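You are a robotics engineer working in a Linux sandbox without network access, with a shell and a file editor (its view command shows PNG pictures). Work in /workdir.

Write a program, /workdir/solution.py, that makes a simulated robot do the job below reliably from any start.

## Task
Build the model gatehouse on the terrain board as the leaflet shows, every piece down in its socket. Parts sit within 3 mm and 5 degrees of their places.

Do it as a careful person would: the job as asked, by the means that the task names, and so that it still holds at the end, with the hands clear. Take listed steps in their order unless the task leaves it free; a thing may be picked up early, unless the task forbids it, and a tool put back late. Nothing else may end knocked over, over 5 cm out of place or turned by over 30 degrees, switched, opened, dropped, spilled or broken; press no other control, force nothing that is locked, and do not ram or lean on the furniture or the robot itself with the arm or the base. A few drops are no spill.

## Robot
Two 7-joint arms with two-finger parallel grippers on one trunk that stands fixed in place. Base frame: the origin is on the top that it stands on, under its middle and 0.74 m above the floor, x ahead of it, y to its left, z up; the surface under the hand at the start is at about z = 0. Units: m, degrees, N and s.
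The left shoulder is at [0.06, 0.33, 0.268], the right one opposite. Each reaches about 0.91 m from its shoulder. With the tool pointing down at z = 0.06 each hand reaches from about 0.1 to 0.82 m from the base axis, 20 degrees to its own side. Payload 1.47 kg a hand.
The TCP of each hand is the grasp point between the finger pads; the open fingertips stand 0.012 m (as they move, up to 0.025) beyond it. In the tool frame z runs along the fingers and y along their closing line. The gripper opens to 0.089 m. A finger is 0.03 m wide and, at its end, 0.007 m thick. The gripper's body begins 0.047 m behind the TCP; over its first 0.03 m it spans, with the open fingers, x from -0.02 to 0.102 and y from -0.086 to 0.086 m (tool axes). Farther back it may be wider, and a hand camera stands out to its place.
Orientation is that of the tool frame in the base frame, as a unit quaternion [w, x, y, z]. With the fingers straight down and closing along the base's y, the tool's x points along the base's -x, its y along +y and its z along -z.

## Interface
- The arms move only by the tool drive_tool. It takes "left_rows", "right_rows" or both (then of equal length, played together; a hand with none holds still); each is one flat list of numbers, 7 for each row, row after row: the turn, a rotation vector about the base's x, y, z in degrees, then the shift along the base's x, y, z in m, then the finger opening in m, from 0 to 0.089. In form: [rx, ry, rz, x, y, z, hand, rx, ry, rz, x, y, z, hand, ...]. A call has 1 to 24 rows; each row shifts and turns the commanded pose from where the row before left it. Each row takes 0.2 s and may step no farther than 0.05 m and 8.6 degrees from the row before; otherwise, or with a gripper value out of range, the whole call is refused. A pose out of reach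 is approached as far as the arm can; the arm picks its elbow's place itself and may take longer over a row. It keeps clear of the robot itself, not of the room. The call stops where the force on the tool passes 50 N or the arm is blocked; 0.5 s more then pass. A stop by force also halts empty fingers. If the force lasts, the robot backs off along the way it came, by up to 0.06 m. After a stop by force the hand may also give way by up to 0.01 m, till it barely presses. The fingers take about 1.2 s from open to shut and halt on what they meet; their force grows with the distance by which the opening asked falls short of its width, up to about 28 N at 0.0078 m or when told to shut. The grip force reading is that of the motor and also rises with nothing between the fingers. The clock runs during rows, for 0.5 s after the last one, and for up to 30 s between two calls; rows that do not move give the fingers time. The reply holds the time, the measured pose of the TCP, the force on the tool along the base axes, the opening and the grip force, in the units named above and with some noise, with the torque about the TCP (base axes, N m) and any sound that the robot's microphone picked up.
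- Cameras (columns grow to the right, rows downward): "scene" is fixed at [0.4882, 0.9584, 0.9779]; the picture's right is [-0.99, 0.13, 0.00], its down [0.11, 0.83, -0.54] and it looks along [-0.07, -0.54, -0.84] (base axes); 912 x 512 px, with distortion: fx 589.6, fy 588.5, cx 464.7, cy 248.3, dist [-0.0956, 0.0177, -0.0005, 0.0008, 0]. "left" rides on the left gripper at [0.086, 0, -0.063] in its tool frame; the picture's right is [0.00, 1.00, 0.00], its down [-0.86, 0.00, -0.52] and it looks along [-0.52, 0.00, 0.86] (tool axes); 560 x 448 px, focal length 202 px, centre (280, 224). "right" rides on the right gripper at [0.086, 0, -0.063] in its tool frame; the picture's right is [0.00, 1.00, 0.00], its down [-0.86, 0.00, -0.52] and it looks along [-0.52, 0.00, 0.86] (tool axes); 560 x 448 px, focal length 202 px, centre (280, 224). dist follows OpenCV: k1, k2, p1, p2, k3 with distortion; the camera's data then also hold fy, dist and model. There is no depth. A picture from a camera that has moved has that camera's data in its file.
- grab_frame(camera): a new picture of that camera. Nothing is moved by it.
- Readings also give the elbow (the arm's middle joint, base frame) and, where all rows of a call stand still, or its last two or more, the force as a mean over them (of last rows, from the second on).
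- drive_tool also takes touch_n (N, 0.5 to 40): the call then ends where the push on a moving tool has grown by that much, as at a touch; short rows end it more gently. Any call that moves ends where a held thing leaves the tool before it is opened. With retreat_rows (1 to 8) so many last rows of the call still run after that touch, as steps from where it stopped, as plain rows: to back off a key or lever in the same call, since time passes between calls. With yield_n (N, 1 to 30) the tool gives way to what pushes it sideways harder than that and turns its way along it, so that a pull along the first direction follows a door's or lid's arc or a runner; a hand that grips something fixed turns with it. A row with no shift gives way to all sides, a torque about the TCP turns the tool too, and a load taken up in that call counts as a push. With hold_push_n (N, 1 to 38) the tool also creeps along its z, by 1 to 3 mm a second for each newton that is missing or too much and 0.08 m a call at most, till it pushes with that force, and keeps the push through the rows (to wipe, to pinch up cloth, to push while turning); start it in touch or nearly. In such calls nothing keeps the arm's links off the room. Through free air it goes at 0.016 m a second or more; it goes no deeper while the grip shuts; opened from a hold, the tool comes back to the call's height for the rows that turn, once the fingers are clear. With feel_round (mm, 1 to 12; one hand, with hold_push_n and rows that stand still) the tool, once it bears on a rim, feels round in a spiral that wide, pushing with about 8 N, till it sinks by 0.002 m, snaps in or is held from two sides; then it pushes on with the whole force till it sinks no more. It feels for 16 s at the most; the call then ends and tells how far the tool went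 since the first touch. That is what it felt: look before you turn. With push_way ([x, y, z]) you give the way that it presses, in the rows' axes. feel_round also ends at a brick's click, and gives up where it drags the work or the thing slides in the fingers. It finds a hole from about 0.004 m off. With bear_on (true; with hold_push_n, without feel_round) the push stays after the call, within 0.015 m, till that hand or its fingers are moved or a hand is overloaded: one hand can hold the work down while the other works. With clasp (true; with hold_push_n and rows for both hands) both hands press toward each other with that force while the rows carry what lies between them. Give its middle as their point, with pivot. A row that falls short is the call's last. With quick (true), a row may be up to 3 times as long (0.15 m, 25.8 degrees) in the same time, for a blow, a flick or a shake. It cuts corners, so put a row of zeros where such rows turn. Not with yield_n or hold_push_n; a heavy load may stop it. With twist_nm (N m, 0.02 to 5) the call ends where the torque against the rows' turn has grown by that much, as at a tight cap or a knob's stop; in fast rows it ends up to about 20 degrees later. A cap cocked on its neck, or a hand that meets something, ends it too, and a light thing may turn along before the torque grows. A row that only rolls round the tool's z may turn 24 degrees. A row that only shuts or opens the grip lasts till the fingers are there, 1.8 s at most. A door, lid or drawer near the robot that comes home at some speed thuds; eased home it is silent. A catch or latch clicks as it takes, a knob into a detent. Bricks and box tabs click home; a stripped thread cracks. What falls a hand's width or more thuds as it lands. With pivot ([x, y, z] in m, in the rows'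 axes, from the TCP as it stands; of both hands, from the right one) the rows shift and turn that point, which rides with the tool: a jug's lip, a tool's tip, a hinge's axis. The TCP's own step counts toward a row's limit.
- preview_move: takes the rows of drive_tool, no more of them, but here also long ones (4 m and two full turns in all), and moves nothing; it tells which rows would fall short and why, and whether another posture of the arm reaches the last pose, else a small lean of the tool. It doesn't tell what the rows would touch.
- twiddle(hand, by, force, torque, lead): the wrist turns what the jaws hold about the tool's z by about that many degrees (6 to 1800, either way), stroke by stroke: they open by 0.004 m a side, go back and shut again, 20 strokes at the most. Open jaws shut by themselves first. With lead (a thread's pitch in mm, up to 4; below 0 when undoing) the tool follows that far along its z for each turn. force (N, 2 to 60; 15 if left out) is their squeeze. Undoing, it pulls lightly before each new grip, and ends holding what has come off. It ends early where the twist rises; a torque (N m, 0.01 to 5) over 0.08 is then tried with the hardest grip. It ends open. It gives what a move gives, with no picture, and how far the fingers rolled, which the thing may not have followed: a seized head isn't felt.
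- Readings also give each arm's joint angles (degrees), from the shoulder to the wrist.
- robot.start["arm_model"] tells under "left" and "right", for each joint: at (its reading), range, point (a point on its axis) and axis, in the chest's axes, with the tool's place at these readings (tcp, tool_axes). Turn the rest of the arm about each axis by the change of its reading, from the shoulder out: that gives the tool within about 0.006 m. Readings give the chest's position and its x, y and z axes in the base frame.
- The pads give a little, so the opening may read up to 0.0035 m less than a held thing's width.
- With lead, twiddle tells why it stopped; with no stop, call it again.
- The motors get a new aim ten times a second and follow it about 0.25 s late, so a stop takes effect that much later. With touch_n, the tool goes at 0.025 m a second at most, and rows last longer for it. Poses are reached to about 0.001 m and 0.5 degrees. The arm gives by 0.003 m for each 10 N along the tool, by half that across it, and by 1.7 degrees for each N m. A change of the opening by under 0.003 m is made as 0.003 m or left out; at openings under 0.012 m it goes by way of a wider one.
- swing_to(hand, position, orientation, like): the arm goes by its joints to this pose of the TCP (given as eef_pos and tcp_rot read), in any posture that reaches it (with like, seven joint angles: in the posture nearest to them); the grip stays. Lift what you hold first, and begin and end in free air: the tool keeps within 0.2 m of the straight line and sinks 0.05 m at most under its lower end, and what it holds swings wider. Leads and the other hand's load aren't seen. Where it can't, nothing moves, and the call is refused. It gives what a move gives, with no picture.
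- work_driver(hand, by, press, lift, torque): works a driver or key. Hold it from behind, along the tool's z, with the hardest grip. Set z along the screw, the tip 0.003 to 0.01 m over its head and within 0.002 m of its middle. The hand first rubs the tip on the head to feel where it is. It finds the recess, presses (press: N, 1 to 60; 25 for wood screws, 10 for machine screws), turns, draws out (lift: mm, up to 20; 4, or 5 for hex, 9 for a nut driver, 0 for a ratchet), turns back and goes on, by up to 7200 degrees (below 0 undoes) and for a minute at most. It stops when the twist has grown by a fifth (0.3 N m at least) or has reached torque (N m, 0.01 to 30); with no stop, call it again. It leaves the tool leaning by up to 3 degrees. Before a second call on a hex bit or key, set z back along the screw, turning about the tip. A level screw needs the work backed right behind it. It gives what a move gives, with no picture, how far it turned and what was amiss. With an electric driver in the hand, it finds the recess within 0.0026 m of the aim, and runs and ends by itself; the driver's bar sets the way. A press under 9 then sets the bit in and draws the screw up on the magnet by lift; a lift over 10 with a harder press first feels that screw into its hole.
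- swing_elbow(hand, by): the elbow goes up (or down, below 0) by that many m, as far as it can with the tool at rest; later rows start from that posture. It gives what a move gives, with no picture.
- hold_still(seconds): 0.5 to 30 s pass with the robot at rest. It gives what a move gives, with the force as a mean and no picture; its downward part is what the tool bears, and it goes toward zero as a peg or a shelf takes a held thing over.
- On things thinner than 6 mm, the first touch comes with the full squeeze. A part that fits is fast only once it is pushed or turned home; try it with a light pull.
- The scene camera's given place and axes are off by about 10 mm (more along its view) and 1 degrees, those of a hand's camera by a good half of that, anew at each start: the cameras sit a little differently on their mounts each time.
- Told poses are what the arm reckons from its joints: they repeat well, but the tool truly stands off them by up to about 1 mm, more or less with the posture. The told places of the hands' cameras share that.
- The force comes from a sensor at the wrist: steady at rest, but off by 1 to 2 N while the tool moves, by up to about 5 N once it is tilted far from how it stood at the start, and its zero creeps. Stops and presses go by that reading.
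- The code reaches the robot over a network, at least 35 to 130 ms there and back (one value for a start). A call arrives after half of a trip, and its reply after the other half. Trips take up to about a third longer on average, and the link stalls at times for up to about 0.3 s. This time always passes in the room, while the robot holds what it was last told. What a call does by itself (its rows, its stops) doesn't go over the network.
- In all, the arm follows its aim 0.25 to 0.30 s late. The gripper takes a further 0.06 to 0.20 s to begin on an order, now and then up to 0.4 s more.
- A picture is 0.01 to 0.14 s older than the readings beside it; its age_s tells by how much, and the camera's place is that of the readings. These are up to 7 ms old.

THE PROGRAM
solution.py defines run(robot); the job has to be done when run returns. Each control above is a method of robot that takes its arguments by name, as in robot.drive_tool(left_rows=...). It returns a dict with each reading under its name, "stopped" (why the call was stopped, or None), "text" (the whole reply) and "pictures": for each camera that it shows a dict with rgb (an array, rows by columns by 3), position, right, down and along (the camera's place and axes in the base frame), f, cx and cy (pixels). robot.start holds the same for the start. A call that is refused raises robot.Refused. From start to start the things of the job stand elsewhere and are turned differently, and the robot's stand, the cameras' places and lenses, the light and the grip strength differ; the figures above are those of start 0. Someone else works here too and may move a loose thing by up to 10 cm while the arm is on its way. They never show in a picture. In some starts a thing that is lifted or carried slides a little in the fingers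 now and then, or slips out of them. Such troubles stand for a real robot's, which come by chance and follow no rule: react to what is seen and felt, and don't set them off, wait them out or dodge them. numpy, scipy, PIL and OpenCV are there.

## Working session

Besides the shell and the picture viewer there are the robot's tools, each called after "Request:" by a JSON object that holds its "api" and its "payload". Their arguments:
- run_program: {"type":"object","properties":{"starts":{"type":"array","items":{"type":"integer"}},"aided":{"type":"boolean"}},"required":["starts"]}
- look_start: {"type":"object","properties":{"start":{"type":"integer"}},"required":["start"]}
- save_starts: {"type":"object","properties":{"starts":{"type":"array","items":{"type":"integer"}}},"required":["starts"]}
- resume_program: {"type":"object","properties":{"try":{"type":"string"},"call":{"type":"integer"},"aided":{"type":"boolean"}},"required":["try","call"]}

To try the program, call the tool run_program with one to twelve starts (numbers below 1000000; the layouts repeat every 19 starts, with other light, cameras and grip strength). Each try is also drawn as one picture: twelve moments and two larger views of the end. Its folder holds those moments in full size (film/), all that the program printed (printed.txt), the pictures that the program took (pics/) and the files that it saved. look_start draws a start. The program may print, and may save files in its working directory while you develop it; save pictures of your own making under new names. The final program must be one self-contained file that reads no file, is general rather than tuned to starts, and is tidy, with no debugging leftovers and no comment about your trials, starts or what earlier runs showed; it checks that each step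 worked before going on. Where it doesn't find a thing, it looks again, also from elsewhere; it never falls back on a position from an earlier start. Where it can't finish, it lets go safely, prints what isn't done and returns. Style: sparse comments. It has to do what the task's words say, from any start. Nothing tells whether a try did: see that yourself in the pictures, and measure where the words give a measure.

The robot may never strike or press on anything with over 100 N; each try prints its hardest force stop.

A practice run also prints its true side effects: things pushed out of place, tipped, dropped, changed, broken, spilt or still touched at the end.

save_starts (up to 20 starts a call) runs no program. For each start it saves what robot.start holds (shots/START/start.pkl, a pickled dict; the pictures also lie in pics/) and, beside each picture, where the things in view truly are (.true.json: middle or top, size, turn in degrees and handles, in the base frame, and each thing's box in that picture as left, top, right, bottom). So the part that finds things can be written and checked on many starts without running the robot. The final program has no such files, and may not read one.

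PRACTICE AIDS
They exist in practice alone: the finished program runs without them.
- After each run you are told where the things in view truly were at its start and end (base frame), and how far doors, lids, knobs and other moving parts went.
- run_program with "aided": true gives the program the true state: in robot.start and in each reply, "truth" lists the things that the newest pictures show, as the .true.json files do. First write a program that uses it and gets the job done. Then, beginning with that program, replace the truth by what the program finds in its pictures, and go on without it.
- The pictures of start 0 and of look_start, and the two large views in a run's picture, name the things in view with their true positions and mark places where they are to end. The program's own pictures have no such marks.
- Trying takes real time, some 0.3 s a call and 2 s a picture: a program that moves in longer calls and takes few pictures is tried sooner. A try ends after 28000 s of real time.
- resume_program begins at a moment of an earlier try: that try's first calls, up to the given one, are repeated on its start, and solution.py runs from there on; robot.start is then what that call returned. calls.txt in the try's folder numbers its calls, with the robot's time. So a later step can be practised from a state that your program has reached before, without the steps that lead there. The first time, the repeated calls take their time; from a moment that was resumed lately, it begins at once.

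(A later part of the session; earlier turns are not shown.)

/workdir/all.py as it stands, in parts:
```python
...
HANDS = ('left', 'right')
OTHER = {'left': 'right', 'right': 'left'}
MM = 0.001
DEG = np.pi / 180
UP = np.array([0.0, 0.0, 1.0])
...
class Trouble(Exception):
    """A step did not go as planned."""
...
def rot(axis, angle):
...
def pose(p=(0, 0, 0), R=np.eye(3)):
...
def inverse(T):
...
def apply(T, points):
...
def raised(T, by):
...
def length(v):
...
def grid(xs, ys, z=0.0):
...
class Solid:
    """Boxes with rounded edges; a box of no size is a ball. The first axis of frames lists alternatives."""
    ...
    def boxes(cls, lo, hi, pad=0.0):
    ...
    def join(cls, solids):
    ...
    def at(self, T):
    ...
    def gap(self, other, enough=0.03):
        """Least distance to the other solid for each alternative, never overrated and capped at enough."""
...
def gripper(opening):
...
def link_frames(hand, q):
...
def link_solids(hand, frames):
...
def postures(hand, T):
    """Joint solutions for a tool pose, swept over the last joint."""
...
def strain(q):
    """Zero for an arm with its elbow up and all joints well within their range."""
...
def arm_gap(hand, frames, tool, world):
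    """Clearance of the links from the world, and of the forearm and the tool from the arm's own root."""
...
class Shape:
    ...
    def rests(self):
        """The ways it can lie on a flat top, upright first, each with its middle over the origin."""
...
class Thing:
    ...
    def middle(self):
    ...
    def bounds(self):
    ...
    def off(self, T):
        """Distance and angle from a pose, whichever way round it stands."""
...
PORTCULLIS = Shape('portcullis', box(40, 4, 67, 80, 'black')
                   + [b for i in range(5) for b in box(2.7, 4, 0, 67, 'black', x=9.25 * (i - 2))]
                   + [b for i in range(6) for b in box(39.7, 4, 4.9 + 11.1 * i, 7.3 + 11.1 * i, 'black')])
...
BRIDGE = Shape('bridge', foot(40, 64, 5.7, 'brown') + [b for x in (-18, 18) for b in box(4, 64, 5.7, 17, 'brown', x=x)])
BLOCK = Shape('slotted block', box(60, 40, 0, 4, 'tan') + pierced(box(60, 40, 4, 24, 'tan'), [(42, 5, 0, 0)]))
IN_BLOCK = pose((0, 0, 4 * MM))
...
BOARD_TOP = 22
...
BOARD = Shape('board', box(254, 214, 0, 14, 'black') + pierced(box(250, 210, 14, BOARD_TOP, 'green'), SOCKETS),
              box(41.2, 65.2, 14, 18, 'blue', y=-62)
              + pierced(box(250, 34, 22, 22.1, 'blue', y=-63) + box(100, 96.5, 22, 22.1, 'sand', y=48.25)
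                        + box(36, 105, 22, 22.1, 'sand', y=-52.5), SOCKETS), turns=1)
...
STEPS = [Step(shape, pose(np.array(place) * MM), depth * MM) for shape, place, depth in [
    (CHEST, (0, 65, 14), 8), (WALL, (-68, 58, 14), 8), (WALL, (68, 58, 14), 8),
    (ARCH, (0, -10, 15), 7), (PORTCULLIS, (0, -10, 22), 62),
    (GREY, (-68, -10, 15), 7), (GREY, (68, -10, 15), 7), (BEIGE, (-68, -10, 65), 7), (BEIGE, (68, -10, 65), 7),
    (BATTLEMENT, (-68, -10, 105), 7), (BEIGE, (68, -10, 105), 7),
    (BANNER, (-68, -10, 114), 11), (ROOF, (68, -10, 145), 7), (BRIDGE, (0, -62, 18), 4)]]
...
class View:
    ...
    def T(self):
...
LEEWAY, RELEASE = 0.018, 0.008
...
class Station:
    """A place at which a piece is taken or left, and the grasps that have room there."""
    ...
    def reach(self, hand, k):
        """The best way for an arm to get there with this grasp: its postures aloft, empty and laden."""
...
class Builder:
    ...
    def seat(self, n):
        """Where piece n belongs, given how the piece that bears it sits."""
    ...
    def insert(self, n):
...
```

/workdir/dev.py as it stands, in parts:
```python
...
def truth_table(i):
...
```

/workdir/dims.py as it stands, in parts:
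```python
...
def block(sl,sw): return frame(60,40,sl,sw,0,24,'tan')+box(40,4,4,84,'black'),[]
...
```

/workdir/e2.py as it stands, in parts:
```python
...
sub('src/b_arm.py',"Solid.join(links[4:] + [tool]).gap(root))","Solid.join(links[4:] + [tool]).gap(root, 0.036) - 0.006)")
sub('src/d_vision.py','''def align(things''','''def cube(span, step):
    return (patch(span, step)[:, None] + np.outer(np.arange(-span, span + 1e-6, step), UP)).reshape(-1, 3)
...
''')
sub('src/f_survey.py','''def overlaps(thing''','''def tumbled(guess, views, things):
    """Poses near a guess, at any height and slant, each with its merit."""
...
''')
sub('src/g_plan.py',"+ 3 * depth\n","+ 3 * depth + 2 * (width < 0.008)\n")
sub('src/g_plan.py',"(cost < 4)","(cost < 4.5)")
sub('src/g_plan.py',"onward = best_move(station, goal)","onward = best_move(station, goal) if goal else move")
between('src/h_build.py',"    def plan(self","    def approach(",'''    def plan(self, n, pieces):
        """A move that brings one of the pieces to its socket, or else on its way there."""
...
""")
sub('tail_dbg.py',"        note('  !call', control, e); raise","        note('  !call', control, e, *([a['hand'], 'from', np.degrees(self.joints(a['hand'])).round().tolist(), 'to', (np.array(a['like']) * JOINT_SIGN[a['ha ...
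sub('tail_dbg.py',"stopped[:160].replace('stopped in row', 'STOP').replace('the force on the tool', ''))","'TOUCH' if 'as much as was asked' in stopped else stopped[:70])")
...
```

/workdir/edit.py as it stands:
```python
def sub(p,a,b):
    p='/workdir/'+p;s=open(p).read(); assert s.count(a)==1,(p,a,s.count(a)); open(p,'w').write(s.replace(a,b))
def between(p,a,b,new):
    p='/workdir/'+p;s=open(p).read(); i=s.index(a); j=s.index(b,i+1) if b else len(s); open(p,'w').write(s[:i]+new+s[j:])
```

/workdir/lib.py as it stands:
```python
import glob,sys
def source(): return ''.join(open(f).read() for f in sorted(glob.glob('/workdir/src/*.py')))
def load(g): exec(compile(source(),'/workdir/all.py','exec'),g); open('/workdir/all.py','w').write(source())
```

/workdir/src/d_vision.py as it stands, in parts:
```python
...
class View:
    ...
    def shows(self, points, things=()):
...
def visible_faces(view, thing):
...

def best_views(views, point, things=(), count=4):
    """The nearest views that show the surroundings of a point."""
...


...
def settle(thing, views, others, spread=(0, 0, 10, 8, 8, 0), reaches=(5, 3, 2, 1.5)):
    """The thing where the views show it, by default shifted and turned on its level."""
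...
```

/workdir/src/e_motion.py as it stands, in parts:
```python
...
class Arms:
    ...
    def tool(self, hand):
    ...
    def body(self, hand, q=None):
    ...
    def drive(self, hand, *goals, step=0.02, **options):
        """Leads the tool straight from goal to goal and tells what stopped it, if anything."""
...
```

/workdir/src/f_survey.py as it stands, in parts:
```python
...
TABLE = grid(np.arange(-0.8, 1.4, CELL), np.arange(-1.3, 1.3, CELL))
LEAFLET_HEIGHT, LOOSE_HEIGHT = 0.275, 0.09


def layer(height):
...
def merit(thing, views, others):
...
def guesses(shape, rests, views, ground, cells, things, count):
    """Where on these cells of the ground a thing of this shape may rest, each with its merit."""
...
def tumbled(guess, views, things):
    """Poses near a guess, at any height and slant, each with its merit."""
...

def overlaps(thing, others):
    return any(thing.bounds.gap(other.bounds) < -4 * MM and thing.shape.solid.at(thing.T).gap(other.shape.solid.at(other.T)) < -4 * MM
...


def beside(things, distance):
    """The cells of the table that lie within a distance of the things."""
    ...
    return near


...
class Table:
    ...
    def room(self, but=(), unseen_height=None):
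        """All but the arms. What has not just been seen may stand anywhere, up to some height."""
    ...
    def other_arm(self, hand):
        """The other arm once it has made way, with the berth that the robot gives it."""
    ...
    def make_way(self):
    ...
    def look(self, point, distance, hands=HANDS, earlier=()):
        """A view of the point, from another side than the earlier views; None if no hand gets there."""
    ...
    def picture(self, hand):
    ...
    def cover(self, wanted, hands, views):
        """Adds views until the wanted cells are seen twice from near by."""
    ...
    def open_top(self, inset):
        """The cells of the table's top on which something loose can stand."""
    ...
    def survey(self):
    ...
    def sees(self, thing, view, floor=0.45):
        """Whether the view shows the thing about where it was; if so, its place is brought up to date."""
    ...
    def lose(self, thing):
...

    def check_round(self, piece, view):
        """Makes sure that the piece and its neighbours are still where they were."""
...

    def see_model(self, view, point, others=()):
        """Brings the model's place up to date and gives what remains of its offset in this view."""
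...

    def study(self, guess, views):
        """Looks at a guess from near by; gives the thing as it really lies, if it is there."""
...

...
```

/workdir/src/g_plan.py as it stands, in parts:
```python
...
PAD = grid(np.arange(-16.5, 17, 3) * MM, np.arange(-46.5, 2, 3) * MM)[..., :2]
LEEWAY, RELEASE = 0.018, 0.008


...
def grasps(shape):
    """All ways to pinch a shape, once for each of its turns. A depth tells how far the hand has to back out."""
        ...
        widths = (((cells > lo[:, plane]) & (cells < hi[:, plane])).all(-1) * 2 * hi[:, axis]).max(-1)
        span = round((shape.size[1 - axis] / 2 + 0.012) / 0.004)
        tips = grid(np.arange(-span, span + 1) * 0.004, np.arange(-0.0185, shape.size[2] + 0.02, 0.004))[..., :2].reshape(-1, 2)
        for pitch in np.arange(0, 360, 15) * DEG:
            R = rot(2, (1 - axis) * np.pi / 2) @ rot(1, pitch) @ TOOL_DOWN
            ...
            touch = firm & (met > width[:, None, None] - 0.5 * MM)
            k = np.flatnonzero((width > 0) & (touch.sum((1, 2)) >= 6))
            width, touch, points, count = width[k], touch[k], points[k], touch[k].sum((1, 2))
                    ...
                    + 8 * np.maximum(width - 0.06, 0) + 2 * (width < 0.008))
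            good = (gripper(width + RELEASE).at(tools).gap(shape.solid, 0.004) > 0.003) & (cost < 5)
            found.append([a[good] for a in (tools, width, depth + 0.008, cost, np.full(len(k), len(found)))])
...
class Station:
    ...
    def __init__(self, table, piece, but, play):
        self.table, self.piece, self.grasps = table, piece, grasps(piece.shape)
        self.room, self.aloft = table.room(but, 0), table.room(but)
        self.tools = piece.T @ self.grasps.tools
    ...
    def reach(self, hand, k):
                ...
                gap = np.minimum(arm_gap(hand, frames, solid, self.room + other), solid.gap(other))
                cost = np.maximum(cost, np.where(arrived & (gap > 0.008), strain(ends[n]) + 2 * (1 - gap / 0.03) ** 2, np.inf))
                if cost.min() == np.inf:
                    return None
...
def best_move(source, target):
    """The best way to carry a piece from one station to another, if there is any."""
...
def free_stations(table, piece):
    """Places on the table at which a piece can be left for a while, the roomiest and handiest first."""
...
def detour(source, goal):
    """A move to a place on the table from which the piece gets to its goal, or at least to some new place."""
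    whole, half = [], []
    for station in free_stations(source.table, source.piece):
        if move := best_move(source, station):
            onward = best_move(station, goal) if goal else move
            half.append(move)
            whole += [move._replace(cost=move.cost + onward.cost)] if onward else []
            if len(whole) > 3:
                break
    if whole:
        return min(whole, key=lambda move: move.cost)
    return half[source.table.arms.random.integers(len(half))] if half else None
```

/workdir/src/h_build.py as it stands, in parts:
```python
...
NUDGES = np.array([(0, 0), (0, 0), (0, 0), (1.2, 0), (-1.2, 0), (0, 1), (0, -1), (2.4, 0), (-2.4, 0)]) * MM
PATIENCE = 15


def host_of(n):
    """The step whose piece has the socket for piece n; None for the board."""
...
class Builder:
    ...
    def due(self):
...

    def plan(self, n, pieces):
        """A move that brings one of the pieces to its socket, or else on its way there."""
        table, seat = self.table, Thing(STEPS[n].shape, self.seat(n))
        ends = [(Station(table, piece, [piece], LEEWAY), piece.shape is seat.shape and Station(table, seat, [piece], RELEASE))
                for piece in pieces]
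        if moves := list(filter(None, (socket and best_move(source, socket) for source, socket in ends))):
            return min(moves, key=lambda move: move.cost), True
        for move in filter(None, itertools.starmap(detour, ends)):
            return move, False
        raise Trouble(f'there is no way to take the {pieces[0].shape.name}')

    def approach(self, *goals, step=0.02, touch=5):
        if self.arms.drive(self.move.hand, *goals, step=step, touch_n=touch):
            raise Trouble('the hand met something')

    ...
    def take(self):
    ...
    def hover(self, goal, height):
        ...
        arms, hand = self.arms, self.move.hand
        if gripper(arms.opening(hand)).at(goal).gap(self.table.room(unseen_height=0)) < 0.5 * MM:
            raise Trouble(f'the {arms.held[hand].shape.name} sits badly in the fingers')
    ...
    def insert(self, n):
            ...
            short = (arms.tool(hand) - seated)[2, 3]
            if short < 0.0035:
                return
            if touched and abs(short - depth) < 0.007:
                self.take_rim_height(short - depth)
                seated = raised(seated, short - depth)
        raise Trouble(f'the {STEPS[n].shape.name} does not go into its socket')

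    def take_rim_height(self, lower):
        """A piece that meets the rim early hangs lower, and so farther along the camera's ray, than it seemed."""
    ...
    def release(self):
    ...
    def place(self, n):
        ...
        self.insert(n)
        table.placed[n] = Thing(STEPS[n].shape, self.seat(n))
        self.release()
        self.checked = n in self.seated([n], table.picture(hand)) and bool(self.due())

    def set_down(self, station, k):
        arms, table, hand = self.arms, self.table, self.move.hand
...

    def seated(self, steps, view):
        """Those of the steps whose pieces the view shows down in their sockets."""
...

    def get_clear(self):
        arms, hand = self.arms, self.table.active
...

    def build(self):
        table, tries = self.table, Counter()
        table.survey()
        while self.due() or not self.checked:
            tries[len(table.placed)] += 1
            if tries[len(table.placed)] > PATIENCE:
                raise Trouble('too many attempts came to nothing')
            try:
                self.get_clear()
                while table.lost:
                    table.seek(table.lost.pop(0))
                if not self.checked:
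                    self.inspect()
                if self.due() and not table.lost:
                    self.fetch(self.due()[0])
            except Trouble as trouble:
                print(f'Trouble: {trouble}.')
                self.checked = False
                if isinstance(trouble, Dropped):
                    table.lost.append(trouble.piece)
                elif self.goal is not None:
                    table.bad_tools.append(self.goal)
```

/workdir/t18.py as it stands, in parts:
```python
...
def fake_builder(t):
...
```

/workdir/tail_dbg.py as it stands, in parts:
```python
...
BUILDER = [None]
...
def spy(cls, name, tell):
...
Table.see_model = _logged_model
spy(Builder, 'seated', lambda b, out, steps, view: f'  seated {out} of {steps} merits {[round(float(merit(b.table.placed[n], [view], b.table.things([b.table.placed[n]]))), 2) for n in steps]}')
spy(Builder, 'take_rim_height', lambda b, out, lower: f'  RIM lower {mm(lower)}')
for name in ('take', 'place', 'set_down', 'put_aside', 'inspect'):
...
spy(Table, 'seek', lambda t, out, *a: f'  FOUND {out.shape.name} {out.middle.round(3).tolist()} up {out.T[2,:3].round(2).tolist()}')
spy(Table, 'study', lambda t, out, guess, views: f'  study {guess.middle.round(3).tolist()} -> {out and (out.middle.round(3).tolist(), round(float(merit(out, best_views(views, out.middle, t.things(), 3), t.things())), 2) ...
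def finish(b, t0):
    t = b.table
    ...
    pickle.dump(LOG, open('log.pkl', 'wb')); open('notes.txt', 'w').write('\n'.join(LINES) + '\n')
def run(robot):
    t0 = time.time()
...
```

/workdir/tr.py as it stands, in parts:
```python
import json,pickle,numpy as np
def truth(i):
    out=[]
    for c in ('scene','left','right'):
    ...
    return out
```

```bash
cd /workdir && export OMP_NUM_THREADS=1 && cat > /tmp/a.py <<'E'
import sys;sys.path.insert(0,'/workdir')
from dev import *
from t18 import fake_builder
for i in (5,9,4):
    t=truth_table(i);b=fake_builder(t)
    br=[x for x in t.loose if x.shape is BRIDGE][0];t.loose=[x for x in t.loose if x.shape in (BLOCK,)]
    for n in range(13): t.placed[n]=Thing(STEPS[n].shape,b.seat(n))
    S=Station(t,Thing(BRIDGE,b.seat(13)),[],RELEASE);G=S.grasps
    print(i,'seat',b.seat(13)[:3,3].round(3),'board y axis',t.board.T[:2,1].round(2),'bridge',br.middle.round(2),len(G.tools),np.isfinite(S.costs).sum())
    c=S.costs+G.costs;seen=set()
    for k in np.argsort(c)[:np.isfinite(c).sum()]:
        r=[S.reach(h,k) for h in HANDS];g=G.tools[k]
        if (G.kinds[k],bool(r[0] or r[1])) in seen: continue
        seen.add((G.kinds[k],bool(r[0] or r[1])))
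        if i==5 or r[0] or r[1]: print('  ',G.kinds[k],(g[:3,3]*1000).round(),'z',g[:3,2].round(2),'x',g[:3,0].round(1),round(G.costs[k],1),round(S.costs[k],1),[x and round(x.cost,1) for x in r],[len(postures(h,S.tools[k])) for h in HANDS])
E
python3 /tmp/a.py
```

```text
5 seat [0.203 0.3   0.018] board y axis [1. 0.] bridge [0.44 0.06 0.01] 12916 102
   50 [-0. -4. 35.] z [ 0.    0.5  -0.87] x [0.  0.9 0.5] 1.8 0.6 [None, None] [0, 34]
   23 [-0. -2. 37.] z [ 0.    0.26 -0.97] x [-0.  -1.  -0.3] 2.3 0.1 [None, None] [2, 28]
   0 [  0. -20.  34.] z [ 0.  0. -1.] x [-0. -1.  0.] 2.4 0.1 [None, None] [56, 29]
   49 [-0. -2. 37.] z [ 0.    0.26 -0.97] x [0.  1.  0.3] 2.3 0.4 [None, None] [1, 28]
   21 [-0. -5. 35.] z [ 0.    0.71 -0.71] x [-0.  -0.7 -0.7] 2.2 0.9 [None, None] [0, 37]
   51 [-0. -5. 35.] z [ 0.    0.71 -0.71] x [0.  0.7 0.7] 2.2 0.9 [None, None] [0, 37]
   53 [-0. -7. 28.] z [ 0.    0.97 -0.26] x [0.  0.3 1. ] 1.2 2.1 [None, None] [71, 31]
   48 [ -0. -20.  34.] z [ 0.  0. -1.] x [0. 1. 0.] 2.4 1.3 [None, None] [52, 29]
   52 [ -0. -13.  34.] z [ 0.    0.87 -0.5 ] x [0.  0.5 0.9] 2.6 1.3 [None, None] [50, 37]
9 seat [0.253 0.25  0.018] board y axis [1. 0.] bridge [0.5  0.2  0.01] 12916 102
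   23 [-0. -2. 37.] z [ 0.    0.26 -0.97] x [-0.  -1.  -0.3] 2.3 0.1 [np.float64(3.8), None] [65, 32]
   0 [  0. -20.  34.] z [ 0.  0. -1.] x [-0. -1.  0.] 2.4 0.1 [np.float64(3.9), None] [64, 33]
   49 [-0. -2. 37.] z [ 0.    0.26 -0.97] x [0.  1.  0.3] 2.3 0.4 [np.float64(3.8), None] [57, 32]
   48 [ -0. -20.  34.] z [ 0.  0. -1.] x [0. 1. 0.] 2.4 1.3 [np.float64(3.9), None] [58, 33]
4 seat [0.253 0.25  0.018] board y axis [1. 0.] bridge [ 0.43 -0.23  0.01] 12916 102
   23 [-0. -2. 37.] z [ 0.    0.26 -0.97] x [-0.  -1.  -0.3] 2.3 0.1 [np.float64(3.8), None] [65, 32]
   0 [  0. -20.  34.] z [ 0.  0. -1.] x [-0. -1.  0.] 2.4 0.1 [np.float64(3.9), None] [64, 33]
   49 [-0. -2. 37.] z [ 0.    0.26 -0.97] x [0.  1.  0.3] 2.3 0.4 [np.float64(3.8), None] [57, 32]
   48 [ -0. -20.  34.] z [ 0.  0. -1.] x [0. 1. 0.] 2.4 1.3 [np.float64(3.9), None] [58, 33]
```

```bash
cd /workdir && export OMP_NUM_THREADS=1 && cat > /tmp/a.py <<'E'
import sys;sys.path.insert(0,'/workdir')
from dev import *
from t18 import fake_builder
t=truth_table(5);b=fake_builder(t)
t.loose=[x for x in t.loose if x.shape in (BLOCK,)]
for n in range(13): t.placed[n]=Thing(STEPS[n].shape,b.seat(n))
S=Station(t,Thing(BRIDGE,b.seat(13)),[],RELEASE);G=S.grasps
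c=S.costs+G.costs;print({h:np.degrees(q).round() for h,q in t.rests.items()})
for k in np.argsort(c)[:np.isfinite(c).sum()]:
  if G.kinds[k] not in (48,49,50,23,0): continue
  g=G.tools[k];out=[]
  for hand in HANDS:
    for up in (0,.1,.2):
      T=raised(S.tools[k],up);q=postures(hand,T)
      if not len(q): out.append(None);continue
      F=link_frames(hand,q);tool=gripper(S.openings[k]).at(F[-1]);links=link_solids(hand,F);o=t.other_arm(hand);ob=t.arms.body(OTHER[hand])
      A=np.array([Solid.join(links).gap(S.room),Solid.join(links).gap(o),tool.gap(o),arm_gap(hand,F,tool,Solid(pose([[5,5,5]]),0.))]);j=A.min(0).argmax()
      out.append((A[:,j]*1000).round().astype(int).tolist())
  if abs(g[1,3]*1000)%8<2.5 or G.kinds[k] in (0,48): print(G.kinds[k],(g[1:3,3]*1000).round(),round(c[k],1),out)
E
python3 /tmp/a.py | sort -n | awk '{c[$1]++; if (c[$1]<=5) print}' | cut -c1-200
```

```text
0 [-20.  34.] 2.5 [[23, 30, 30, -38], [30, 30, 30, -38], [30, 30, 30, -15], [23, -14, -32, 30], [30, -36, -63, 30], [20, -51, -75, 30]]
0 [-20.  38.] 4.2 [[25, 30, 30, -38], [30, 30, 30, -38], [30, 30, 30, -11], [25, -15, -32, 30], [30, -37, -66, 30], [20, -50, -75, 30]]
0 [-24.  34.] 2.7 [[26, 30, 30, -40], [30, 30, 30, -40], [30, 30, 30, -16], [26, -16, -34, 30], [30, -39, -65, 30], [30, -44, -78, 30]]
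0 [-24.  38.] 4.5 [[28, 30, 30, -40], [30, 30, 30, -40], [30, 30, 30, -12], [28, -17, -34, 30], [30, -40, -67, 30], [30, -43, -78, 30]]
0 [-28.  34.] 3.1 [[29, 30, 30, -42], [30, 30, 30, -42], [30, 30, 30, -16], [29, -18, -36, 30], [30, -43, -66, 30], [30, -48, -82, 30]]
{'left': array([144., -15.,  14.,  72.,   4., 123.,  -5.]), 'right': array([  0., -30.,   0., 110.,   0., 100.,   0.])}
23 [ 2. 37.] 2.4 [[30, 30, 30, -38], [14, 30, 30, -38], [19, 30, 30, -30], [-27, -41, -32, 30], [-45, -72, -54, 30], [17, -81, -66, 30]]
23 [-10.  37.] 2.8 [None, [-2, 30, 30, -41], [13, 30, 30, -37], [-45, -52, -35, 30], [-55, -83, -61, 30], [-41, -93, -71, 30]]
23 [-18.  37.] 3.2 [None, [1, 30, 30, -42], [16, 30, 30, -40], [-57, -59, -36, 30], [-56, -89, -64, 30], [-55, -100, -79, 30]]
23 [-2. 37.] 2.4 [[30, 30, 30, -40], [10, 30, 30, -40], [16, 30, 30, -33], [-42, -45, -34, 30], [-53, -75, -57, 30], [15, -85, -67, 30]]
23 [-26.  37.] 4.0 [None, [-2, 30, 30, -42], [14, 30, 30, -39], [-58, -65, -36, 30], [-56, -96, -65, 30], [-57, -107, -86, 30]]
48 [-20.  34.] 3.7 [[23, 30, 30, 10], [30, 30, 30, 7], [30, 30, 30, 30], [0, -14, -19, 30], [21, -42, -43, 30], [20, -51, -53, 30]]
48 [-20.  38.] 5.2 [[25, 30, 30, 9], [30, 30, 30, 7], [30, 30, 30, 30], [-1, -15, -21, 30], [21, -43, -44, 30], [20, -50, -53, 30]]
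48 [-24.  34.] 3.9 [[26, 30, 30, 6], [30, 30, 30, 3], [30, 30, 30, 30], [-2, -16, -22, 30], [19, -45, -45, 30], [18, -54, -55, 30]]
48 [-24.  38.] 5.3 [[28, 30, 30, 6], [30, 30, 30, 3], [30, 30, 30, 30], [-3, -17, -24, 30], [19, -46, -46, 30], [18, -53, -55, 30]]
48 [-28.  34.] 3.9 [[29, 30, 30, 2], [30, 30, 30, -1], [30, 30, 30, 29], [-5, -18, -25, 30], [30, -45, -47, 30], [30, -48, -57, 30]]
49 [ 2. 37.] 2.9 [[30, 30, 30, -12], [30, 30, 30, 2], [30, 30, 30, 27], [-27, -41, -25, 30], [-45, -72, -45, 30], [17, -81, -59, 30]]
49 [-10.  37.] 2.8 [None, [30, 30, 30, -9], [30, 30, 30, 18], [-45, -52, -31, 30], [-55, -83, -52, 30], [-41, -93, -71, 30]]
49 [-18.  37.] 3.2 [None, [1, 30, 30, -16], [30, 30, 30, 12], [-57, -59, -33, 30], [-56, -89, -58, 30], [-55, -100, -79, 30]]
49 [-2. 37.] 2.6 [[30, 30, 30, -16], [10, 30, 30, -2], [30, 30, 30, 24], [-42, -45, -27, 30], [-53, -75, -46, 30], [15, -85, -63, 30]]
49 [-26.  37.] 4.0 [None, [-2, 30, 30, -23], [30, 30, 30, 7], [-58, -65, -35, 30], [-56, -96, -64, 30], [-57, -107, -86, 30]]
50 [-0. 35.] 2.4 [None, [30, 30, 30, -31], [30, 30, 30, 0], [-1, -95, -28, 30], [30, -112, -72, 30], [30, -103, -94, 30]]
50 [-24.  35.] 3.5 [None, None, [30, 30, 30, -19], [30, -101, -49, 30], [30, -96, -81, 30], [30, -113, -101, 30]]
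50 [-8. 35.] 2.5 [None, [30, 30, 30, -38], [30, 30, 30, -6], [2, -99, -35, 30], [30, -109, -72, 30], [-27, -105, -94, 30]]
```

View /workdir/shots/5/pics/000_scene.png

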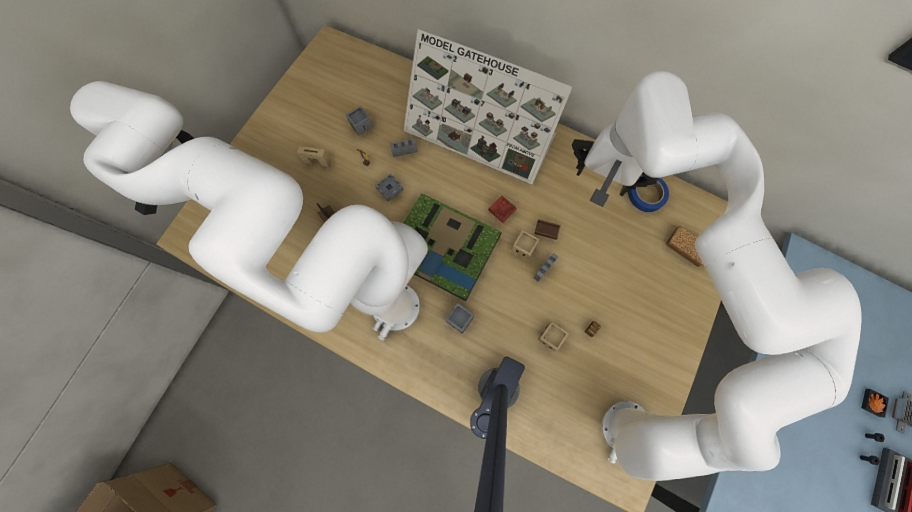

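```bash
cd /workdir && export OMP_NUM_THREADS=1 && cat > /tmp/e.py <<'E'
import sys;sys.path.insert(0,'/workdir')
from edit import *
G='src/g_plan.py'
sub(G,"""                cost = np.maximum(cost, np.where(arrived & (gap > 0.008), strain(ends[n]) + 2 * (1 - gap / 0.03) ** 2, np.inf))
""","""                tight = 2 * (1 - gap / 0.03) ** 2 + 2000 * np.maximum(0.009 - gap, 0)
                cost = np.maximum(cost, np.where(arrived & (gap > 0.003), strain(ends[n]) + tight, np.inf))
""")
V='src/d_vision.py'
sub(V,"def best_views(",'''def share_seen(view, thing, others):
    return view.shows(visible_faces(view, thing)[0], others).mean()


def best_views(''')
S='src/f_survey.py'
between(S,"def overlaps(","def beside(",'''def clearance(thing, others):
    near = [other.shape.solid.at(other.T) for other in others if thing.bounds.gap(other.bounds) < 0.01]
    return thing.shape.solid.at(thing.T).gap(Solid.join(near))[0] if near else 0.01


def overlaps(thing, others):
    return clearance(thing, others) < -4 * MM


def can_rest(thing, others):
    """Whether it touches the table or another thing without reaching into them."""
    return abs(min(apply(thing.T, thing.shape.corners)[:, 2].min(), clearance(thing, others))) < 3.5 * MM


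''')
between(S,"    def check_round(","    def see_model(",'''    def recheck(self, view, but=()):
        """The loose things that should show in the view and do not; they count as lost."""
        near = [thing for thing in self.loose if thing not in but and length(thing.middle - view.T[:3, 3]) < 0.3
                and share_seen(view, thing, self.things([thing])) > 0.8]
        gone = [thing for thing in near if not self.sees(thing, view, 0.3)]
        for thing in gone:
            self.lose(thing)
        return gone

    def check_round(self, piece, view):
        """Makes sure that the piece and its neighbours are still where they were."""
        gone = self.recheck(view, [piece])
        if not self.sees(piece, view, 0.4):
            self.lose(piece)
            gone.append(piece)
        if gone:
            raise Trouble(f'the {gone[-1].shape.name} is not where it was')

''')
between(S,"    def study(",None,'''    def ground(self):
        return TABLE + beside([self.board], 0)[..., None] * BOARD_TOP * MM * UP

    def study(self, guess, views):
        """Looks at a guess from near by; gives the thing as it really lies, if it is there, and its merit."""
        shape, looks, near = guess.shape, [], []
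        for _ in range(5):
            if len(near) < 3 and (view := self.look(guess.middle, 0.21, earlier=looks)):
                looks.append(view)
                self.recheck(view)
                near += [view] * int(share_seen(view, guess, self.things()) > 0.5)
        things = self.things()
        near += best_views(views, guess.middle, things, 3 - len(near))
        views += looks
        if len(near) < 2:
            return 0, None
        cells = length(TABLE - guess.middle * [1, 1, 0]) < 0.05
        options = [(worth + 0.04, thing) for worth, thing in guesses(shape, shape.rests, near, self.ground(), cells, things, 1)
                   if can_rest(thing, things)]
        if max((worth for worth, _ in options), default=0) < 0.78:
            options += [(worth, thing) for worth, thing in tumbled(guess, near, things) if can_rest(thing, things)]
        return max(options, key=lambda option: option[0], default=(0, None))

    def seek(self, lost, hints=()):
        """Looks for a thing in widening circles round its last place, however it lies."""
        shape, distance, ground = lost.shape, length(TABLE - lost.middle * [1, 1, 0]), self.ground()
        top = (self.open_top(0) | beside([self.board], 0.01)) & ~beside(self.placed.values(), -0.005)
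        views, hints, best = [], [lost, *(Thing(shape, T) for T in hints)], (DOUBTFUL, None)
        for radius in (0.05, 0.14, 0.25, 0.45, 0.8):
            known = len(views)
            for view in self.cover(top & (distance < radius) & ~beside(self.loose, -0.005), HANDS, views)[known:]:
                self.recheck(view)
            things = self.things([self.board])
            cells = top & (distance < radius + 0.12) & ~beside(self.loose, -0.005)
            options = [option for option in guesses(shape, shape.rests, views, ground, cells, things, 6)
                       if not overlaps(option[1], things)]
            for hint in hints:
                if near := best_views(views, hint.middle, things, 3):
                    options += [option for option in tumbled(hint, near, things) if can_rest(option[1], self.things())]
            for _ in range(2):
                worth, guess = max(options, key=lambda option: option[0], default=(0, None))
                if worth < 0.25:
                    break
                best = max(best, self.study(guess, views), key=lambda option: option[0])
                if best[0] > SURE:
                    return self.regain(best[1])
                options = [option for option in options if length(option[1].middle - guess.middle) > 0.03]
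                hints = [hint for hint in hints if length(hint.middle - guess.middle) > 0.03]
                top &= length(TABLE - guess.middle * [1, 1, 0]) > 0.02
        if not best[1]:
            raise Trouble(f'a {shape.name} was not found')
        return self.regain(best[1])

    def regain(self, thing):
        self.unknown = [solid for solid in self.unknown if solid.gap(Solid(pose([thing.middle]), 0.0)) > 0]
        self.loose.append(thing)
        return thing
''')
sub(S,"LEAFLET_HEIGHT, LOOSE_HEIGHT = 0.275, 0.09\n","LEAFLET_HEIGHT, LOOSE_HEIGHT = 0.275, 0.09\nDOUBTFUL, SURE = 0.45, 0.58\n")
B='src/h_build.py'
between(B,"    def plan(","    def approach(",'''    def plan(self, n, pieces):
        """A move that brings one of the pieces to its socket, or else on its way there."""
        table, seat = self.table, Thing(STEPS[n].shape, self.seat(n))
        for play in (LEEWAY, RELEASE):
            ends = [(Station(table, piece, [piece], play), piece.shape is seat.shape and Station(table, seat, [piece], RELEASE))
                    for piece in pieces]
            if moves := list(filter(None, (socket and best_move(source, socket) for source, socket in ends))):
                return min(moves, key=lambda move: move.cost), True
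            for move in filter(None, itertools.starmap(detour, ends)):
                return move, False
        table.lose(pieces[0])
        raise Trouble(f'there is no way to take the {pieces[0].shape.name}')

''')
sub(B,"""            if short < 0.0035:
                return
            if touched and abs(short - depth) < 0.007:
                self.take_rim_height(short - depth)
                seated = raised(seated, short - depth)
""","""            if short < min(depth / 2, 0.0035):
                return
            if touched and abs(short - depth) < 0.007:
                lower = short - np.clip(short, depth - 2 * MM, depth + 0.3 * MM)
                self.take_rim_height(lower)
                seated = raised(seated, lower)
""")
between(B,"        table.placed[n] = Thing(STEPS[n].shape, self.seat(n))\n        self.release()","    def set_down(",'''        piece = table.placed[n] = Thing(STEPS[n].shape, self.seat(n))
        self.release()
        self.checked = self.seated(n, [table.tied(table.picture(hand), piece.middle)]) and bool(self.due())

''')
between(B,"    def seated(","    def get_clear(",'''    def seated(self, n, views):
        """Whether the views show piece n down in its socket rather than on its rim or askew."""
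        piece = self.table.placed[n]
        others, rim = self.table.things([piece]), min(STEPS[n].depth, 0.008)
        down = settle(piece, views, others, (0, 0, 1.2, 0.7, 0.7, 0), (3, 2, 1.5))
        starts = [raised(piece.T, rim)] + [raised(piece.T, rim / 2) @ pose(R=rot(axis, angle * DEG))
                                           for axis in (0, 1) for angle in (-9, 9)]
        fits = [settle(Thing(piece.shape, T), views, others, (3, 3, 3, 2, 2, 1.5)) for T in starts]
        rivals = [merit(fit, views, others) - 0.04 for fit in fits if np.greater(fit.off(down.T), (2.5 * MM, 4 * DEG)).any()]
        if merit(down, views, others) < max([0.42, *rivals]):
            return False
        piece.T = down.T
        return True

    def inspect(self):
        """Looks the model over; what is no longer in its place counts as lost."""
        table, views = self.table, []
        doubted, shown = sorted(table.placed), {n: [] for n in table.placed}
        for attempt in range(7 if table.placed else 1):
            point = table.placed[doubted[attempt % len(doubted)]].middle if attempt > 2 else table.board.middle + 0.05 * UP
            if view := table.look(point, 0.26, earlier=views):
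                views.append(table.tied(view, point))
                for n in doubted:
                    shown[n] += [view] * int(share_seen(view, table.placed[n], table.things([table.placed[n]])) > 0.25)
                doubted = [n for n in doubted if len(shown[n]) < 2 or not self.seated(n, shown[n])]
                if not doubted:
                    break
        if not views:
            raise Trouble('the model cannot be looked at')
        for n in reversed(doubted):
            if shown[n] and n not in map(host_of, table.placed) and not self.seated(n, shown[n]):
                table.lost.append(table.placed.pop(n))
        self.checked = True

    def open_sockets(self, shape):
        return [n for n in self.due() if STEPS[n].shape is shape and host_of(n) not in self.due()]

    def recover(self, lost):
        """Finds a lost thing again; it may have ended up in its socket."""
        table, sockets = self.table, self.open_sockets(lost.shape)
        hints = [self.seat(n) for n in sockets]
        if lost.shape is PORTCULLIS:
            hints += [block.T @ IN_BLOCK for block in table.loose if block.shape is BLOCK]
        thing = table.seek(lost, [T for T in hints if lost.off(T)[0] > 0.01])
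        for n in sockets:
            if n in self.due() and np.less(thing.off(self.seat(n)), (2.5 * MM, 4 * DEG)).all():
                table.loose.remove(thing)
                table.placed[n] = Thing(thing.shape, self.seat(n))

    def fetch(self, n):
        table = self.table
        pieces = [thing for thing in table.loose if thing.shape is STEPS[n].shape]
        if not pieces:
            return self.recover(Thing(STEPS[n].shape, self.seat(n)))
        over_board = Solid.boxes(BOARD.lo.min(0) + 0.01 * UP, BOARD.hi.max(0) + 0.2 * UP).at(table.board.T)
        on_board = [thing for thing in table.loose if thing.bounds.gap(over_board) < 0]
        self.move, straight = self.plan(n, [max(on_board, key=lambda thing: thing.middle[2])] if on_board else pieces)
        self.take()
        if straight:
            self.place(n)
        else:
            self.set_down(self.move.target, self.move.leave)

''')
between(B,"    def build(",None,'''    def build(self):
        table, tries = self.table, Counter()
        table.survey()
        while self.due() or not self.checked:
            tries[len(table.placed)] += 1
            if tries[len(table.placed)] > PATIENCE:
                raise Trouble('too many attempts came to nothing')
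            try:
                self.get_clear()
                while table.lost:
                    self.recover(table.lost.pop(0))
                if not self.checked:
                    self.inspect()
                if self.due() and not table.lost:
                    self.fetch(self.due()[0])
            except Trouble as trouble:
                print(f'Trouble: {trouble}.')
                self.checked = False
                if isinstance(trouble, Dropped):
                    table.lost.append(trouble.piece)
                elif self.goal is not None:
                    table.bad_tools.append(self.goal)

    def finish(self):
        """Leaves nothing in the hands and gets them away from the model."""
        arms, hand = self.arms, self.table.active
        with suppress(Trouble):
            self.get_clear()
        with suppress(Trouble):
            if hand and arms.held[hand]:
                arms.drive(hand, raised(arms.tool(hand), -arms.tool(hand)[2, 3]), step=0.004, touch_n=3)
                self.release()
        for _ in range(3):
            with suppress(Trouble):
                self.table.make_way()


def run(robot):
    builder = Builder(robot)
    try:
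        builder.build()
    except Trouble as trouble:
        print(f'Giving up: {trouble}.')
    builder.finish()
    if builder.due():
        print('Not in place:', ', '.join(STEPS[n].shape.name for n in builder.due()) + '.')
    else:
        print('All pieces are in their sockets.' if builder.checked else 'All pieces are set, but the last check failed.')
''')
sub(S,"    def ground(self):",'''    def tied(self, view, point):
        """The view, shifted so that it shows the model exactly at its known place."""
        view.told = inverse(self.see_model(view, point)) @ view.told
        return view

    def ground(self):''')
T='tail_dbg.py'
between(T,"spy(Builder, 'seated'","spy(Builder, 'take_rim_height'","""spy(Builder, 'seated', lambda b, out, n, views: f'  seated {n} {out} views {len(views)} merit {merit(b.table.placed[n], views, b.table.things([b.table.placed[n]])):.2f}')
""")
between(T,"spy(Table, 'study'","def finish(","""spy(Table, 'study', lambda t, out, guess, views: f'  study {guess.shape.name} {guess.middle.round(3).tolist()} -> {out[0]:.2f} {out[1] and out[1].middle.round(3).tolist()} cpu {time.process_time():.0f}')
spy(Table, 'look', lambda t, out, *a: None if out else f'  no look at {a[0].round(2).tolist()}')
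""")
between(T,"def run(robot):",None,"""_init = Builder.__init__
def _kept_init(b, robot):
    _init(b, robot); BUILDER[0] = b
Builder.__init__ = _kept_init
_run = run
def run(robot):
    t0 = time.time()
    try:
        _run(robot)
    except Exception:
        print(traceback.format_exc()[-600:])
    finish(BUILDER[0], t0)
""")
E
python3 /tmp/e.py && python3 build.py tail_dbg.py && python3 t18.py 5 7 10
```

```text
1921 lines
5 ches:l2.0 curt:l1.1 curt:l0.9 gate:l1.6/-15 port:l4.3 grey:l2.6 grey:r2.1 beig:l1.7/-15 beig:l1.3/-15 batt:l1.3/-15 beig:l2.0/-30 bann:l2.9/30 roof:l1.5 brid:l8.6 25
7 ches:r1.7 curt:r0.9 curt:r1.0 gate:l2.5/-15 port:r4.5 grey:r1.9 grey:r3.2/15 beig:r0.9 beig:r0.8 batt:r1.0 beig:r0.9 bann:r3.3/15 roof:r1.4 brid:r9.1/45> brid:r2.8 20
10 ches:r3.1/-15 curt:r0.9 curt:l1.3/-15 gate:l1.1 port:l3.8 grey:l1.8 grey:l2.4/-15 beig:l0.9 beig:l1.2 batt:l1.0 beig:r2.0/-15 bann:r3.1/30 roof:l2.3/-15 brid:r9.5 24
```

```bash
cd /workdir && export OMP_NUM_THREADS=1 && cat > /tmp/e.py <<'E'
import sys;sys.path.insert(0,'/workdir')
from edit import *
B='src/h_build.py'
sub(B,"""            if moves := list(filter(None, (socket and best_move(source, socket) for source, socket in ends))):
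                return min(moves, key=lambda move: move.cost), True
            for move in filter(None, itertools.starmap(detour, ends)):
                return move, False
""","""            moves = [(move, True) for source, socket in ends if socket and (move := best_move(source, socket))]
            if all(move.cost > AWKWARD for move, _ in moves):
                moves += [(move, False) for source, socket in ends if (move := detour(source, socket))]
            if moves:
                return min(moves, key=lambda option: option[0].cost)
""")
sub(B,"PATIENCE = 15\n","AWKWARD = 7\nPATIENCE = 25\n")
sub(B,"""                while table.lost:
                    self.recover(table.lost.pop(0))
                if not self.checked:
                    self.inspect()
                if self.due() and not table.lost:
                    self.fetch(self.due()[0])
""","""                if table.lost:
                    self.recover(table.lost.pop(0))
                elif not self.checked:
                    self.inspect()
                else:
                    self.fetch(self.due()[0])
""")
G='src/g_plan.py'
between(G,"    whole, half = [], []",None,'''    whole, half = [], []
    for station in free_stations(source.table, source.piece):
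        if move := best_move(source, station):
            if onward := best_move(station, goal) if goal else move:
                whole.append(move._replace(cost=move.cost + onward.cost))
            half.append(move._replace(cost=move.cost + 100 + 5 * source.table.arms.random.random()))
            if len(whole) > 3:
                break
    return min(whole + half, key=lambda move: move.cost, default=None)
''')
E
python3 /tmp/e.py && cat > t30.py <<'E'
from dev import *
from t18 import fake_builder
import sys
rng=np.random.default_rng(int(sys.argv[1]))
for n in map(int,sys.argv[2:]):
    shape=STEPS[n].shape
    for r,rest in enumerate(shape.rests):
        i=rng.integers(19);t=truth_table(i);b=fake_builder(t);t0=time.time()
        for k in range(n):
            C=[x for x in t.loose if x.shape is STEPS[k].shape]
            if C: t.loose.remove(C[0])
            t.placed[k]=Thing(STEPS[k].shape,b.seat(k))
        t.loose=[x for x in t.loose if x.shape is not shape]
        cells=TABLE[t.open_top(.04)&(length(TABLE-t.board.middle)<.3)&~beside(t.loose,.05)]
        x=Thing(shape,pose(cells[rng.integers(len(cells))],rot(2,rng.uniform(0,6.3)))@rest);t.loose.append(x);msg=[]
        for hop in range(5):
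            try: m,final=b.plan(n,[x])
            except Trouble: msg.append('NONE');break
            msg.append(f'{m.hand[0]}{m.cost:.1f}'+('' if final else f'>{m.target.piece.T[2,:3].round(1)}'));t.loose.remove(x);t.active=m.hand
            if final: break
            x=m.target.piece;t.loose.append(x)
        print(shape.name,rest[2,:3].round(1),'L',i,' '.join(msg),f'{time.time()-t0:.0f}s',flush=True)
E
(timeout 570 python3 t30.py 0 4 0 1 3 5 > o1.txt 2>&1 &  timeout 570 python3 t30.py 1 13 12 11 9 7 > o2.txt 2>&1; wait); cat o1.txt o2.txt
```

```text
portcullis [0. 0. 1.] L 16 l4.1 1s
portcullis [0. 1. 0.] L 5 NONE 30s
portcullis [1. 0. 0.] L 3 l11.0 15s
portcullis [-0.  0. -1.] L 9 r107.7>[0. 1. 0.] r104.1>[0. 1. 0.] r103.7>[0. 1. 0.] r103.8>[0. 1. 0.] r104.0>[0. 1. 0.] 80s
chest [0. 0. 1.] L 12 r1.7 1s
chest [0. 1. 0.] L 5 l6.6>[0. 0. 1.] l1.7 3s
chest [-0.  0. -1.] L 7 r8.2>[-1.  0.  0.] l4.8 24s
chest [-1.  0.  0.] L 14 l5.1 0s
curtain wall [0. 0. 1.] L 1 l1.1 2s
curtain wall [-1.  0.  0.] L 1 l7.5>[-1.  0.  0.] l4.3 16s
curtain wall [-0.  0. -1.] L 7 r9.0>[-1.  0.  0.] r3.7 13s
curtain wall [ 0. -1.  0.] L 0 l2.8 1s
gate arch [0. 0. 1.] L 4 r1.2 2s
gate arch [0. 1. 0.] L 8 r4.2 2s
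gate arch [-0.  0. -1.] L 7 l7.7>[0. 1. 0.] l3.8 14s
gate arch [1. 0. 0.] L 15 l3.0 1s
grey storey [0. 0. 1.] L 16 r2.1 2s
grey storey [0. 1. 0.] L 16 l4.6 1s
grey storey [-0.  0. -1.] L 8 l8.0>[0. 1. 0.] r4.3 13s
grey storey [0.7 0.  0.7] L 1 l2.9 1s
bridge [0. 0. 1.] L 8 r3.0 1s
bridge [-0.  0. -1.] L 0 l9.3>[0. 1. 0.] l5.2 18s
bridge [1. 0. 0.] L 4 l12.0>[0. 0. 1.] l4.8 2s
bridge [0. 1. 0.] L 5 l12.7>[0. 0. 1.] l8.6 3s
roof [0. 0. 1.] L 12 r1.8 1s
roof [ 0.8  0.  -0.5] L 16 l5.1 1s
roof [-0.  0. -1.] L 15 l8.9>[ 0.8  0.  -0.5] l5.5 9s
banner [0. 0. 1.] L 2 l3.1 1s
banner [ 0.   1.  -0.1] L 18 l8.2 7s
banner [-0.  0. -1.] L 17 l15.9>[ 0.   1.  -0.1] l7.5 15s
battlement [0. 0. 1.] L 0 l1.2 1s
battlement [-0.  0. -1.] L 9 l7.2>[ 0. -1.  0.] l3.2 17s
battlement [ 0. -1.  0.] L 14 l5.1 1s
beige storey [0. 0. 1.] L 5 l1.7 2s
beige storey [-0.  0. -1.] L 13 r6.5>[1. 0. 0.] r2.9 23s
beige storey [1. 0. 0.] L 8 l4.6 2s
beige storey [0.7 0.  0.7] L 8 l1.9 1s
```

```bash
cd /workdir && export OMP_NUM_THREADS=1 && cat > /tmp/e.py <<'E'
import sys;sys.path.insert(0,'/workdir')
from edit import *
G='src/g_plan.py'
sub(G,"""        span = round((shape.size[1 - axis] / 2 + 0.012) / 0.004)
        tips = grid(np.arange(-span, span + 1) * 0.004, np.arange(-0.0185, shape.size[2] + 0.02, 0.004))[..., :2].reshape(-1, 2)
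""","""        step = min(0.004, shape.size[1 - axis] / 3)
        span = round((shape.size[1 - axis] / 2 + 0.012) / step)
        tips = grid(np.arange(-span, span + 1) * step, np.arange(-0.0185, shape.size[2] + 0.02, 0.004))[..., :2].reshape(-1, 2)
""")
sub(G,"(touch.sum((1, 2)) >= 6))","(touch.sum((1, 2)) >= 3))")
sub(G,"(cost < 5)","(cost < (5 if step == 0.004 else 10))")
sub(G,"table.room(but, 0), table.room(but)","table.room(but, -TOUCHING), table.room(but)")
sub(G,"LEEWAY, RELEASE = 0.018, 0.008\n","LEEWAY, RELEASE, TOUCHING = 0.018, 0.008, 0.0015\n")
sub('src/h_build.py',"room(unseen_height=0)","room(unseen_height=-TOUCHING)")
E
python3 /tmp/e.py && cat > t31.py <<'E'
from dev import *
from t18 import fake_builder
import sys
rng=np.random.default_rng(1)
n=4;shape=PORTCULLIS;rest=shape.rests[1];print(len(grasps(shape).tools))
for i in map(int,sys.argv[1:]):
        t=truth_table(i);b=fake_builder(t);t0=time.time()
        for k in range(n):
            C=[x for x in t.loose if x.shape is STEPS[k].shape]
            if C: t.loose.remove(C[0])
            t.placed[k]=Thing(STEPS[k].shape,b.seat(k))
        t.loose=[x for x in t.loose if x.shape is not shape]
        cells=TABLE[t.open_top(.04)&(length(TABLE-t.board.middle)<.3)&~beside(t.loose,.05)]
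        x=Thing(shape,pose(cells[rng.integers(len(cells))],rot(2,rng.uniform(0,6.3)))@rest);t.loose.append(x);msg=[]
        for hop in range(3):
            try: m,final=b.plan(n,[x])
            except Trouble: msg.append('NONE');break
            G=m.source.grasps;g=G.tools[m.take]
            msg.append(f'{m.hand[0]}{m.cost:.1f} g{G.costs[m.take]:.1f} w{G.widths[m.take]*1000:.0f} slant {np.degrees(np.arccos(-m.source.tools[m.take][2,2])):.0f}/{np.degrees(np.arccos(-m.target.tools[m.leave][2,2])):.0f} {(g[1:3,3]*1000).round()}'+('' if final else f'>{m.target.piece.T[2,:3].round(1)}'));t.loose.remove(x);t.active=m.hand
            if final: break
            x=m.target.piece;t.loose.append(x)
        print('L',i,' '.join(msg),f'{time.time()-t0:.0f}s',flush=True)
E
(timeout 570 python3 t31.py 0 1 2 3 4 5 6 7 8 > o1.txt 2>&1 &  timeout 570 python3 t31.py 9 10 11 12 13 14 15 16 17 18 > o2.txt 2>&1; wait); cat o1.txt o2.txt
```

```text
27776
L 0 l11.8 g5.7 w40 slant 0/90 [23. 82.] 4s
L 1 l103.9 g3.2 w40 slant 0/0 [24. 45.]>[0. 1. 0.] l104.0 g3.3 w40 slant 0/0 [23. 34.]>[0. 1. 0.] l103.5 g3.2 w40 slant 0/0 [24. 49.]>[0. 1. 0.] 78s
L 2 l103.9 g3.2 w40 slant 0/0 [24. 45.]>[0. 1. 0.] l103.7 g3.2 w40 slant 0/0 [24. 45.]>[0. 1. 0.] l103.6 g3.2 w40 slant 0/0 [24. 45.]>[0. 1. 0.] 76s
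L 3 r104.2 g3.2 w40 slant 0/0 [24. 49.]>[0. 1. 0.] r103.7 g3.2 w40 slant 0/0 [24. 45.]>[0. 1. 0.] r103.9 g3.2 w40 slant 0/0 [24. 45.]>[0. 1. 0.] 81s
L 4 l103.8 g3.2 w40 slant 0/0 [24. 45.]>[0. 1. 0.] l103.8 g3.2 w40 slant 0/0 [24. 45.]>[0. 1. 0.] l103.5 g3.2 w40 slant 0/0 [24. 45.]>[0. 1. 0.] 75s
L 5 l15.3 g5.7 w40 slant 0/90 [23. 82.] 3s
L 6 r104.1 g3.4 w40 slant 0/0 [24. 22.]>[0. 1. 0.] r104.0 g3.2 w40 slant 0/0 [23. 46.]>[0. 1. 0.] l104.4 g3.2 w40 slant 0/0 [24. 45.]>[0. 1. 0.] 76s
L 7 r18.1 g3.2 w40 slant 0/0 [24. 45.]>[0. 1. 0.] r11.4 g5.7 w40 slant 0/90 [23. 82.] 6s
L 8 l103.8 g3.2 w40 slant 0/0 [24. 45.]>[0. 1. 0.] l103.7 g3.2 w40 slant 0/0 [24. 45.]>[0. 1. 0.] r103.9 g3.2 w40 slant 0/0 [24. 45.]>[0. 1. 0.] 74s
27776
L 9 l106.3 g3.2 w40 slant 0/0 [23. 46.]>[0. 1. 0.] l104.0 g3.2 w40 slant 0/0 [23. 46.]>[0. 1. 0.] l103.5 g3.2 w40 slant 0/0 [24. 45.]>[0. 1. 0.] 80s
L 10 l104.3 g3.2 w40 slant 0/0 [24. 45.]>[0. 1. 0.] l103.8 g3.2 w40 slant 0/0 [24. 45.]>[0. 1. 0.] l103.6 g3.2 w40 slant 0/0 [24. 45.]>[0. 1. 0.] 79s
L 11 r15.3 g3.2 w40 slant 0/0 [23. 46.]>[0. 1. 0.] r10.4 g5.7 w40 slant 0/90 [23. 82.] 6s
L 12 l19.0 g3.2 w40 slant 0/0 [24. 45.]>[0. 1. 0.] l14.9 g5.7 w40 slant 0/90 [23. 82.] 7s
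L 13 l104.2 g3.4 w40 slant 0/0 [24. 61.]>[0. 1. 0.] l103.7 g3.2 w40 slant 0/0 [24. 45.]>[0. 1. 0.] l104.0 g3.2 w40 slant 0/0 [24. 45.]>[0. 1. 0.] 76s
L 14 l103.8 g3.2 w40 slant 0/0 [24. 45.]>[0. 1. 0.] l103.5 g3.2 w40 slant 0/0 [24. 45.]>[0. 1. 0.] l103.8 g3.2 w40 slant 0/0 [23. 46.]>[0. 1. 0.] 79s
L 15 NONE 56s
L 16 NONE 56s
L 17 l12.9 g7.4 w40 slant 0/90 [23. 86.] 3s
L 18 r106.4 g3.2 w40 slant 0/0 [24. 45.]>[0. 1. 0.] r104.2 g3.2 w40 slant 0/0 [24. 45.]>[0. 1. 0.] r103.5 g3.2 w40 slant 0/0 [24. 45.]>[0. 1. 0.] 73s
```

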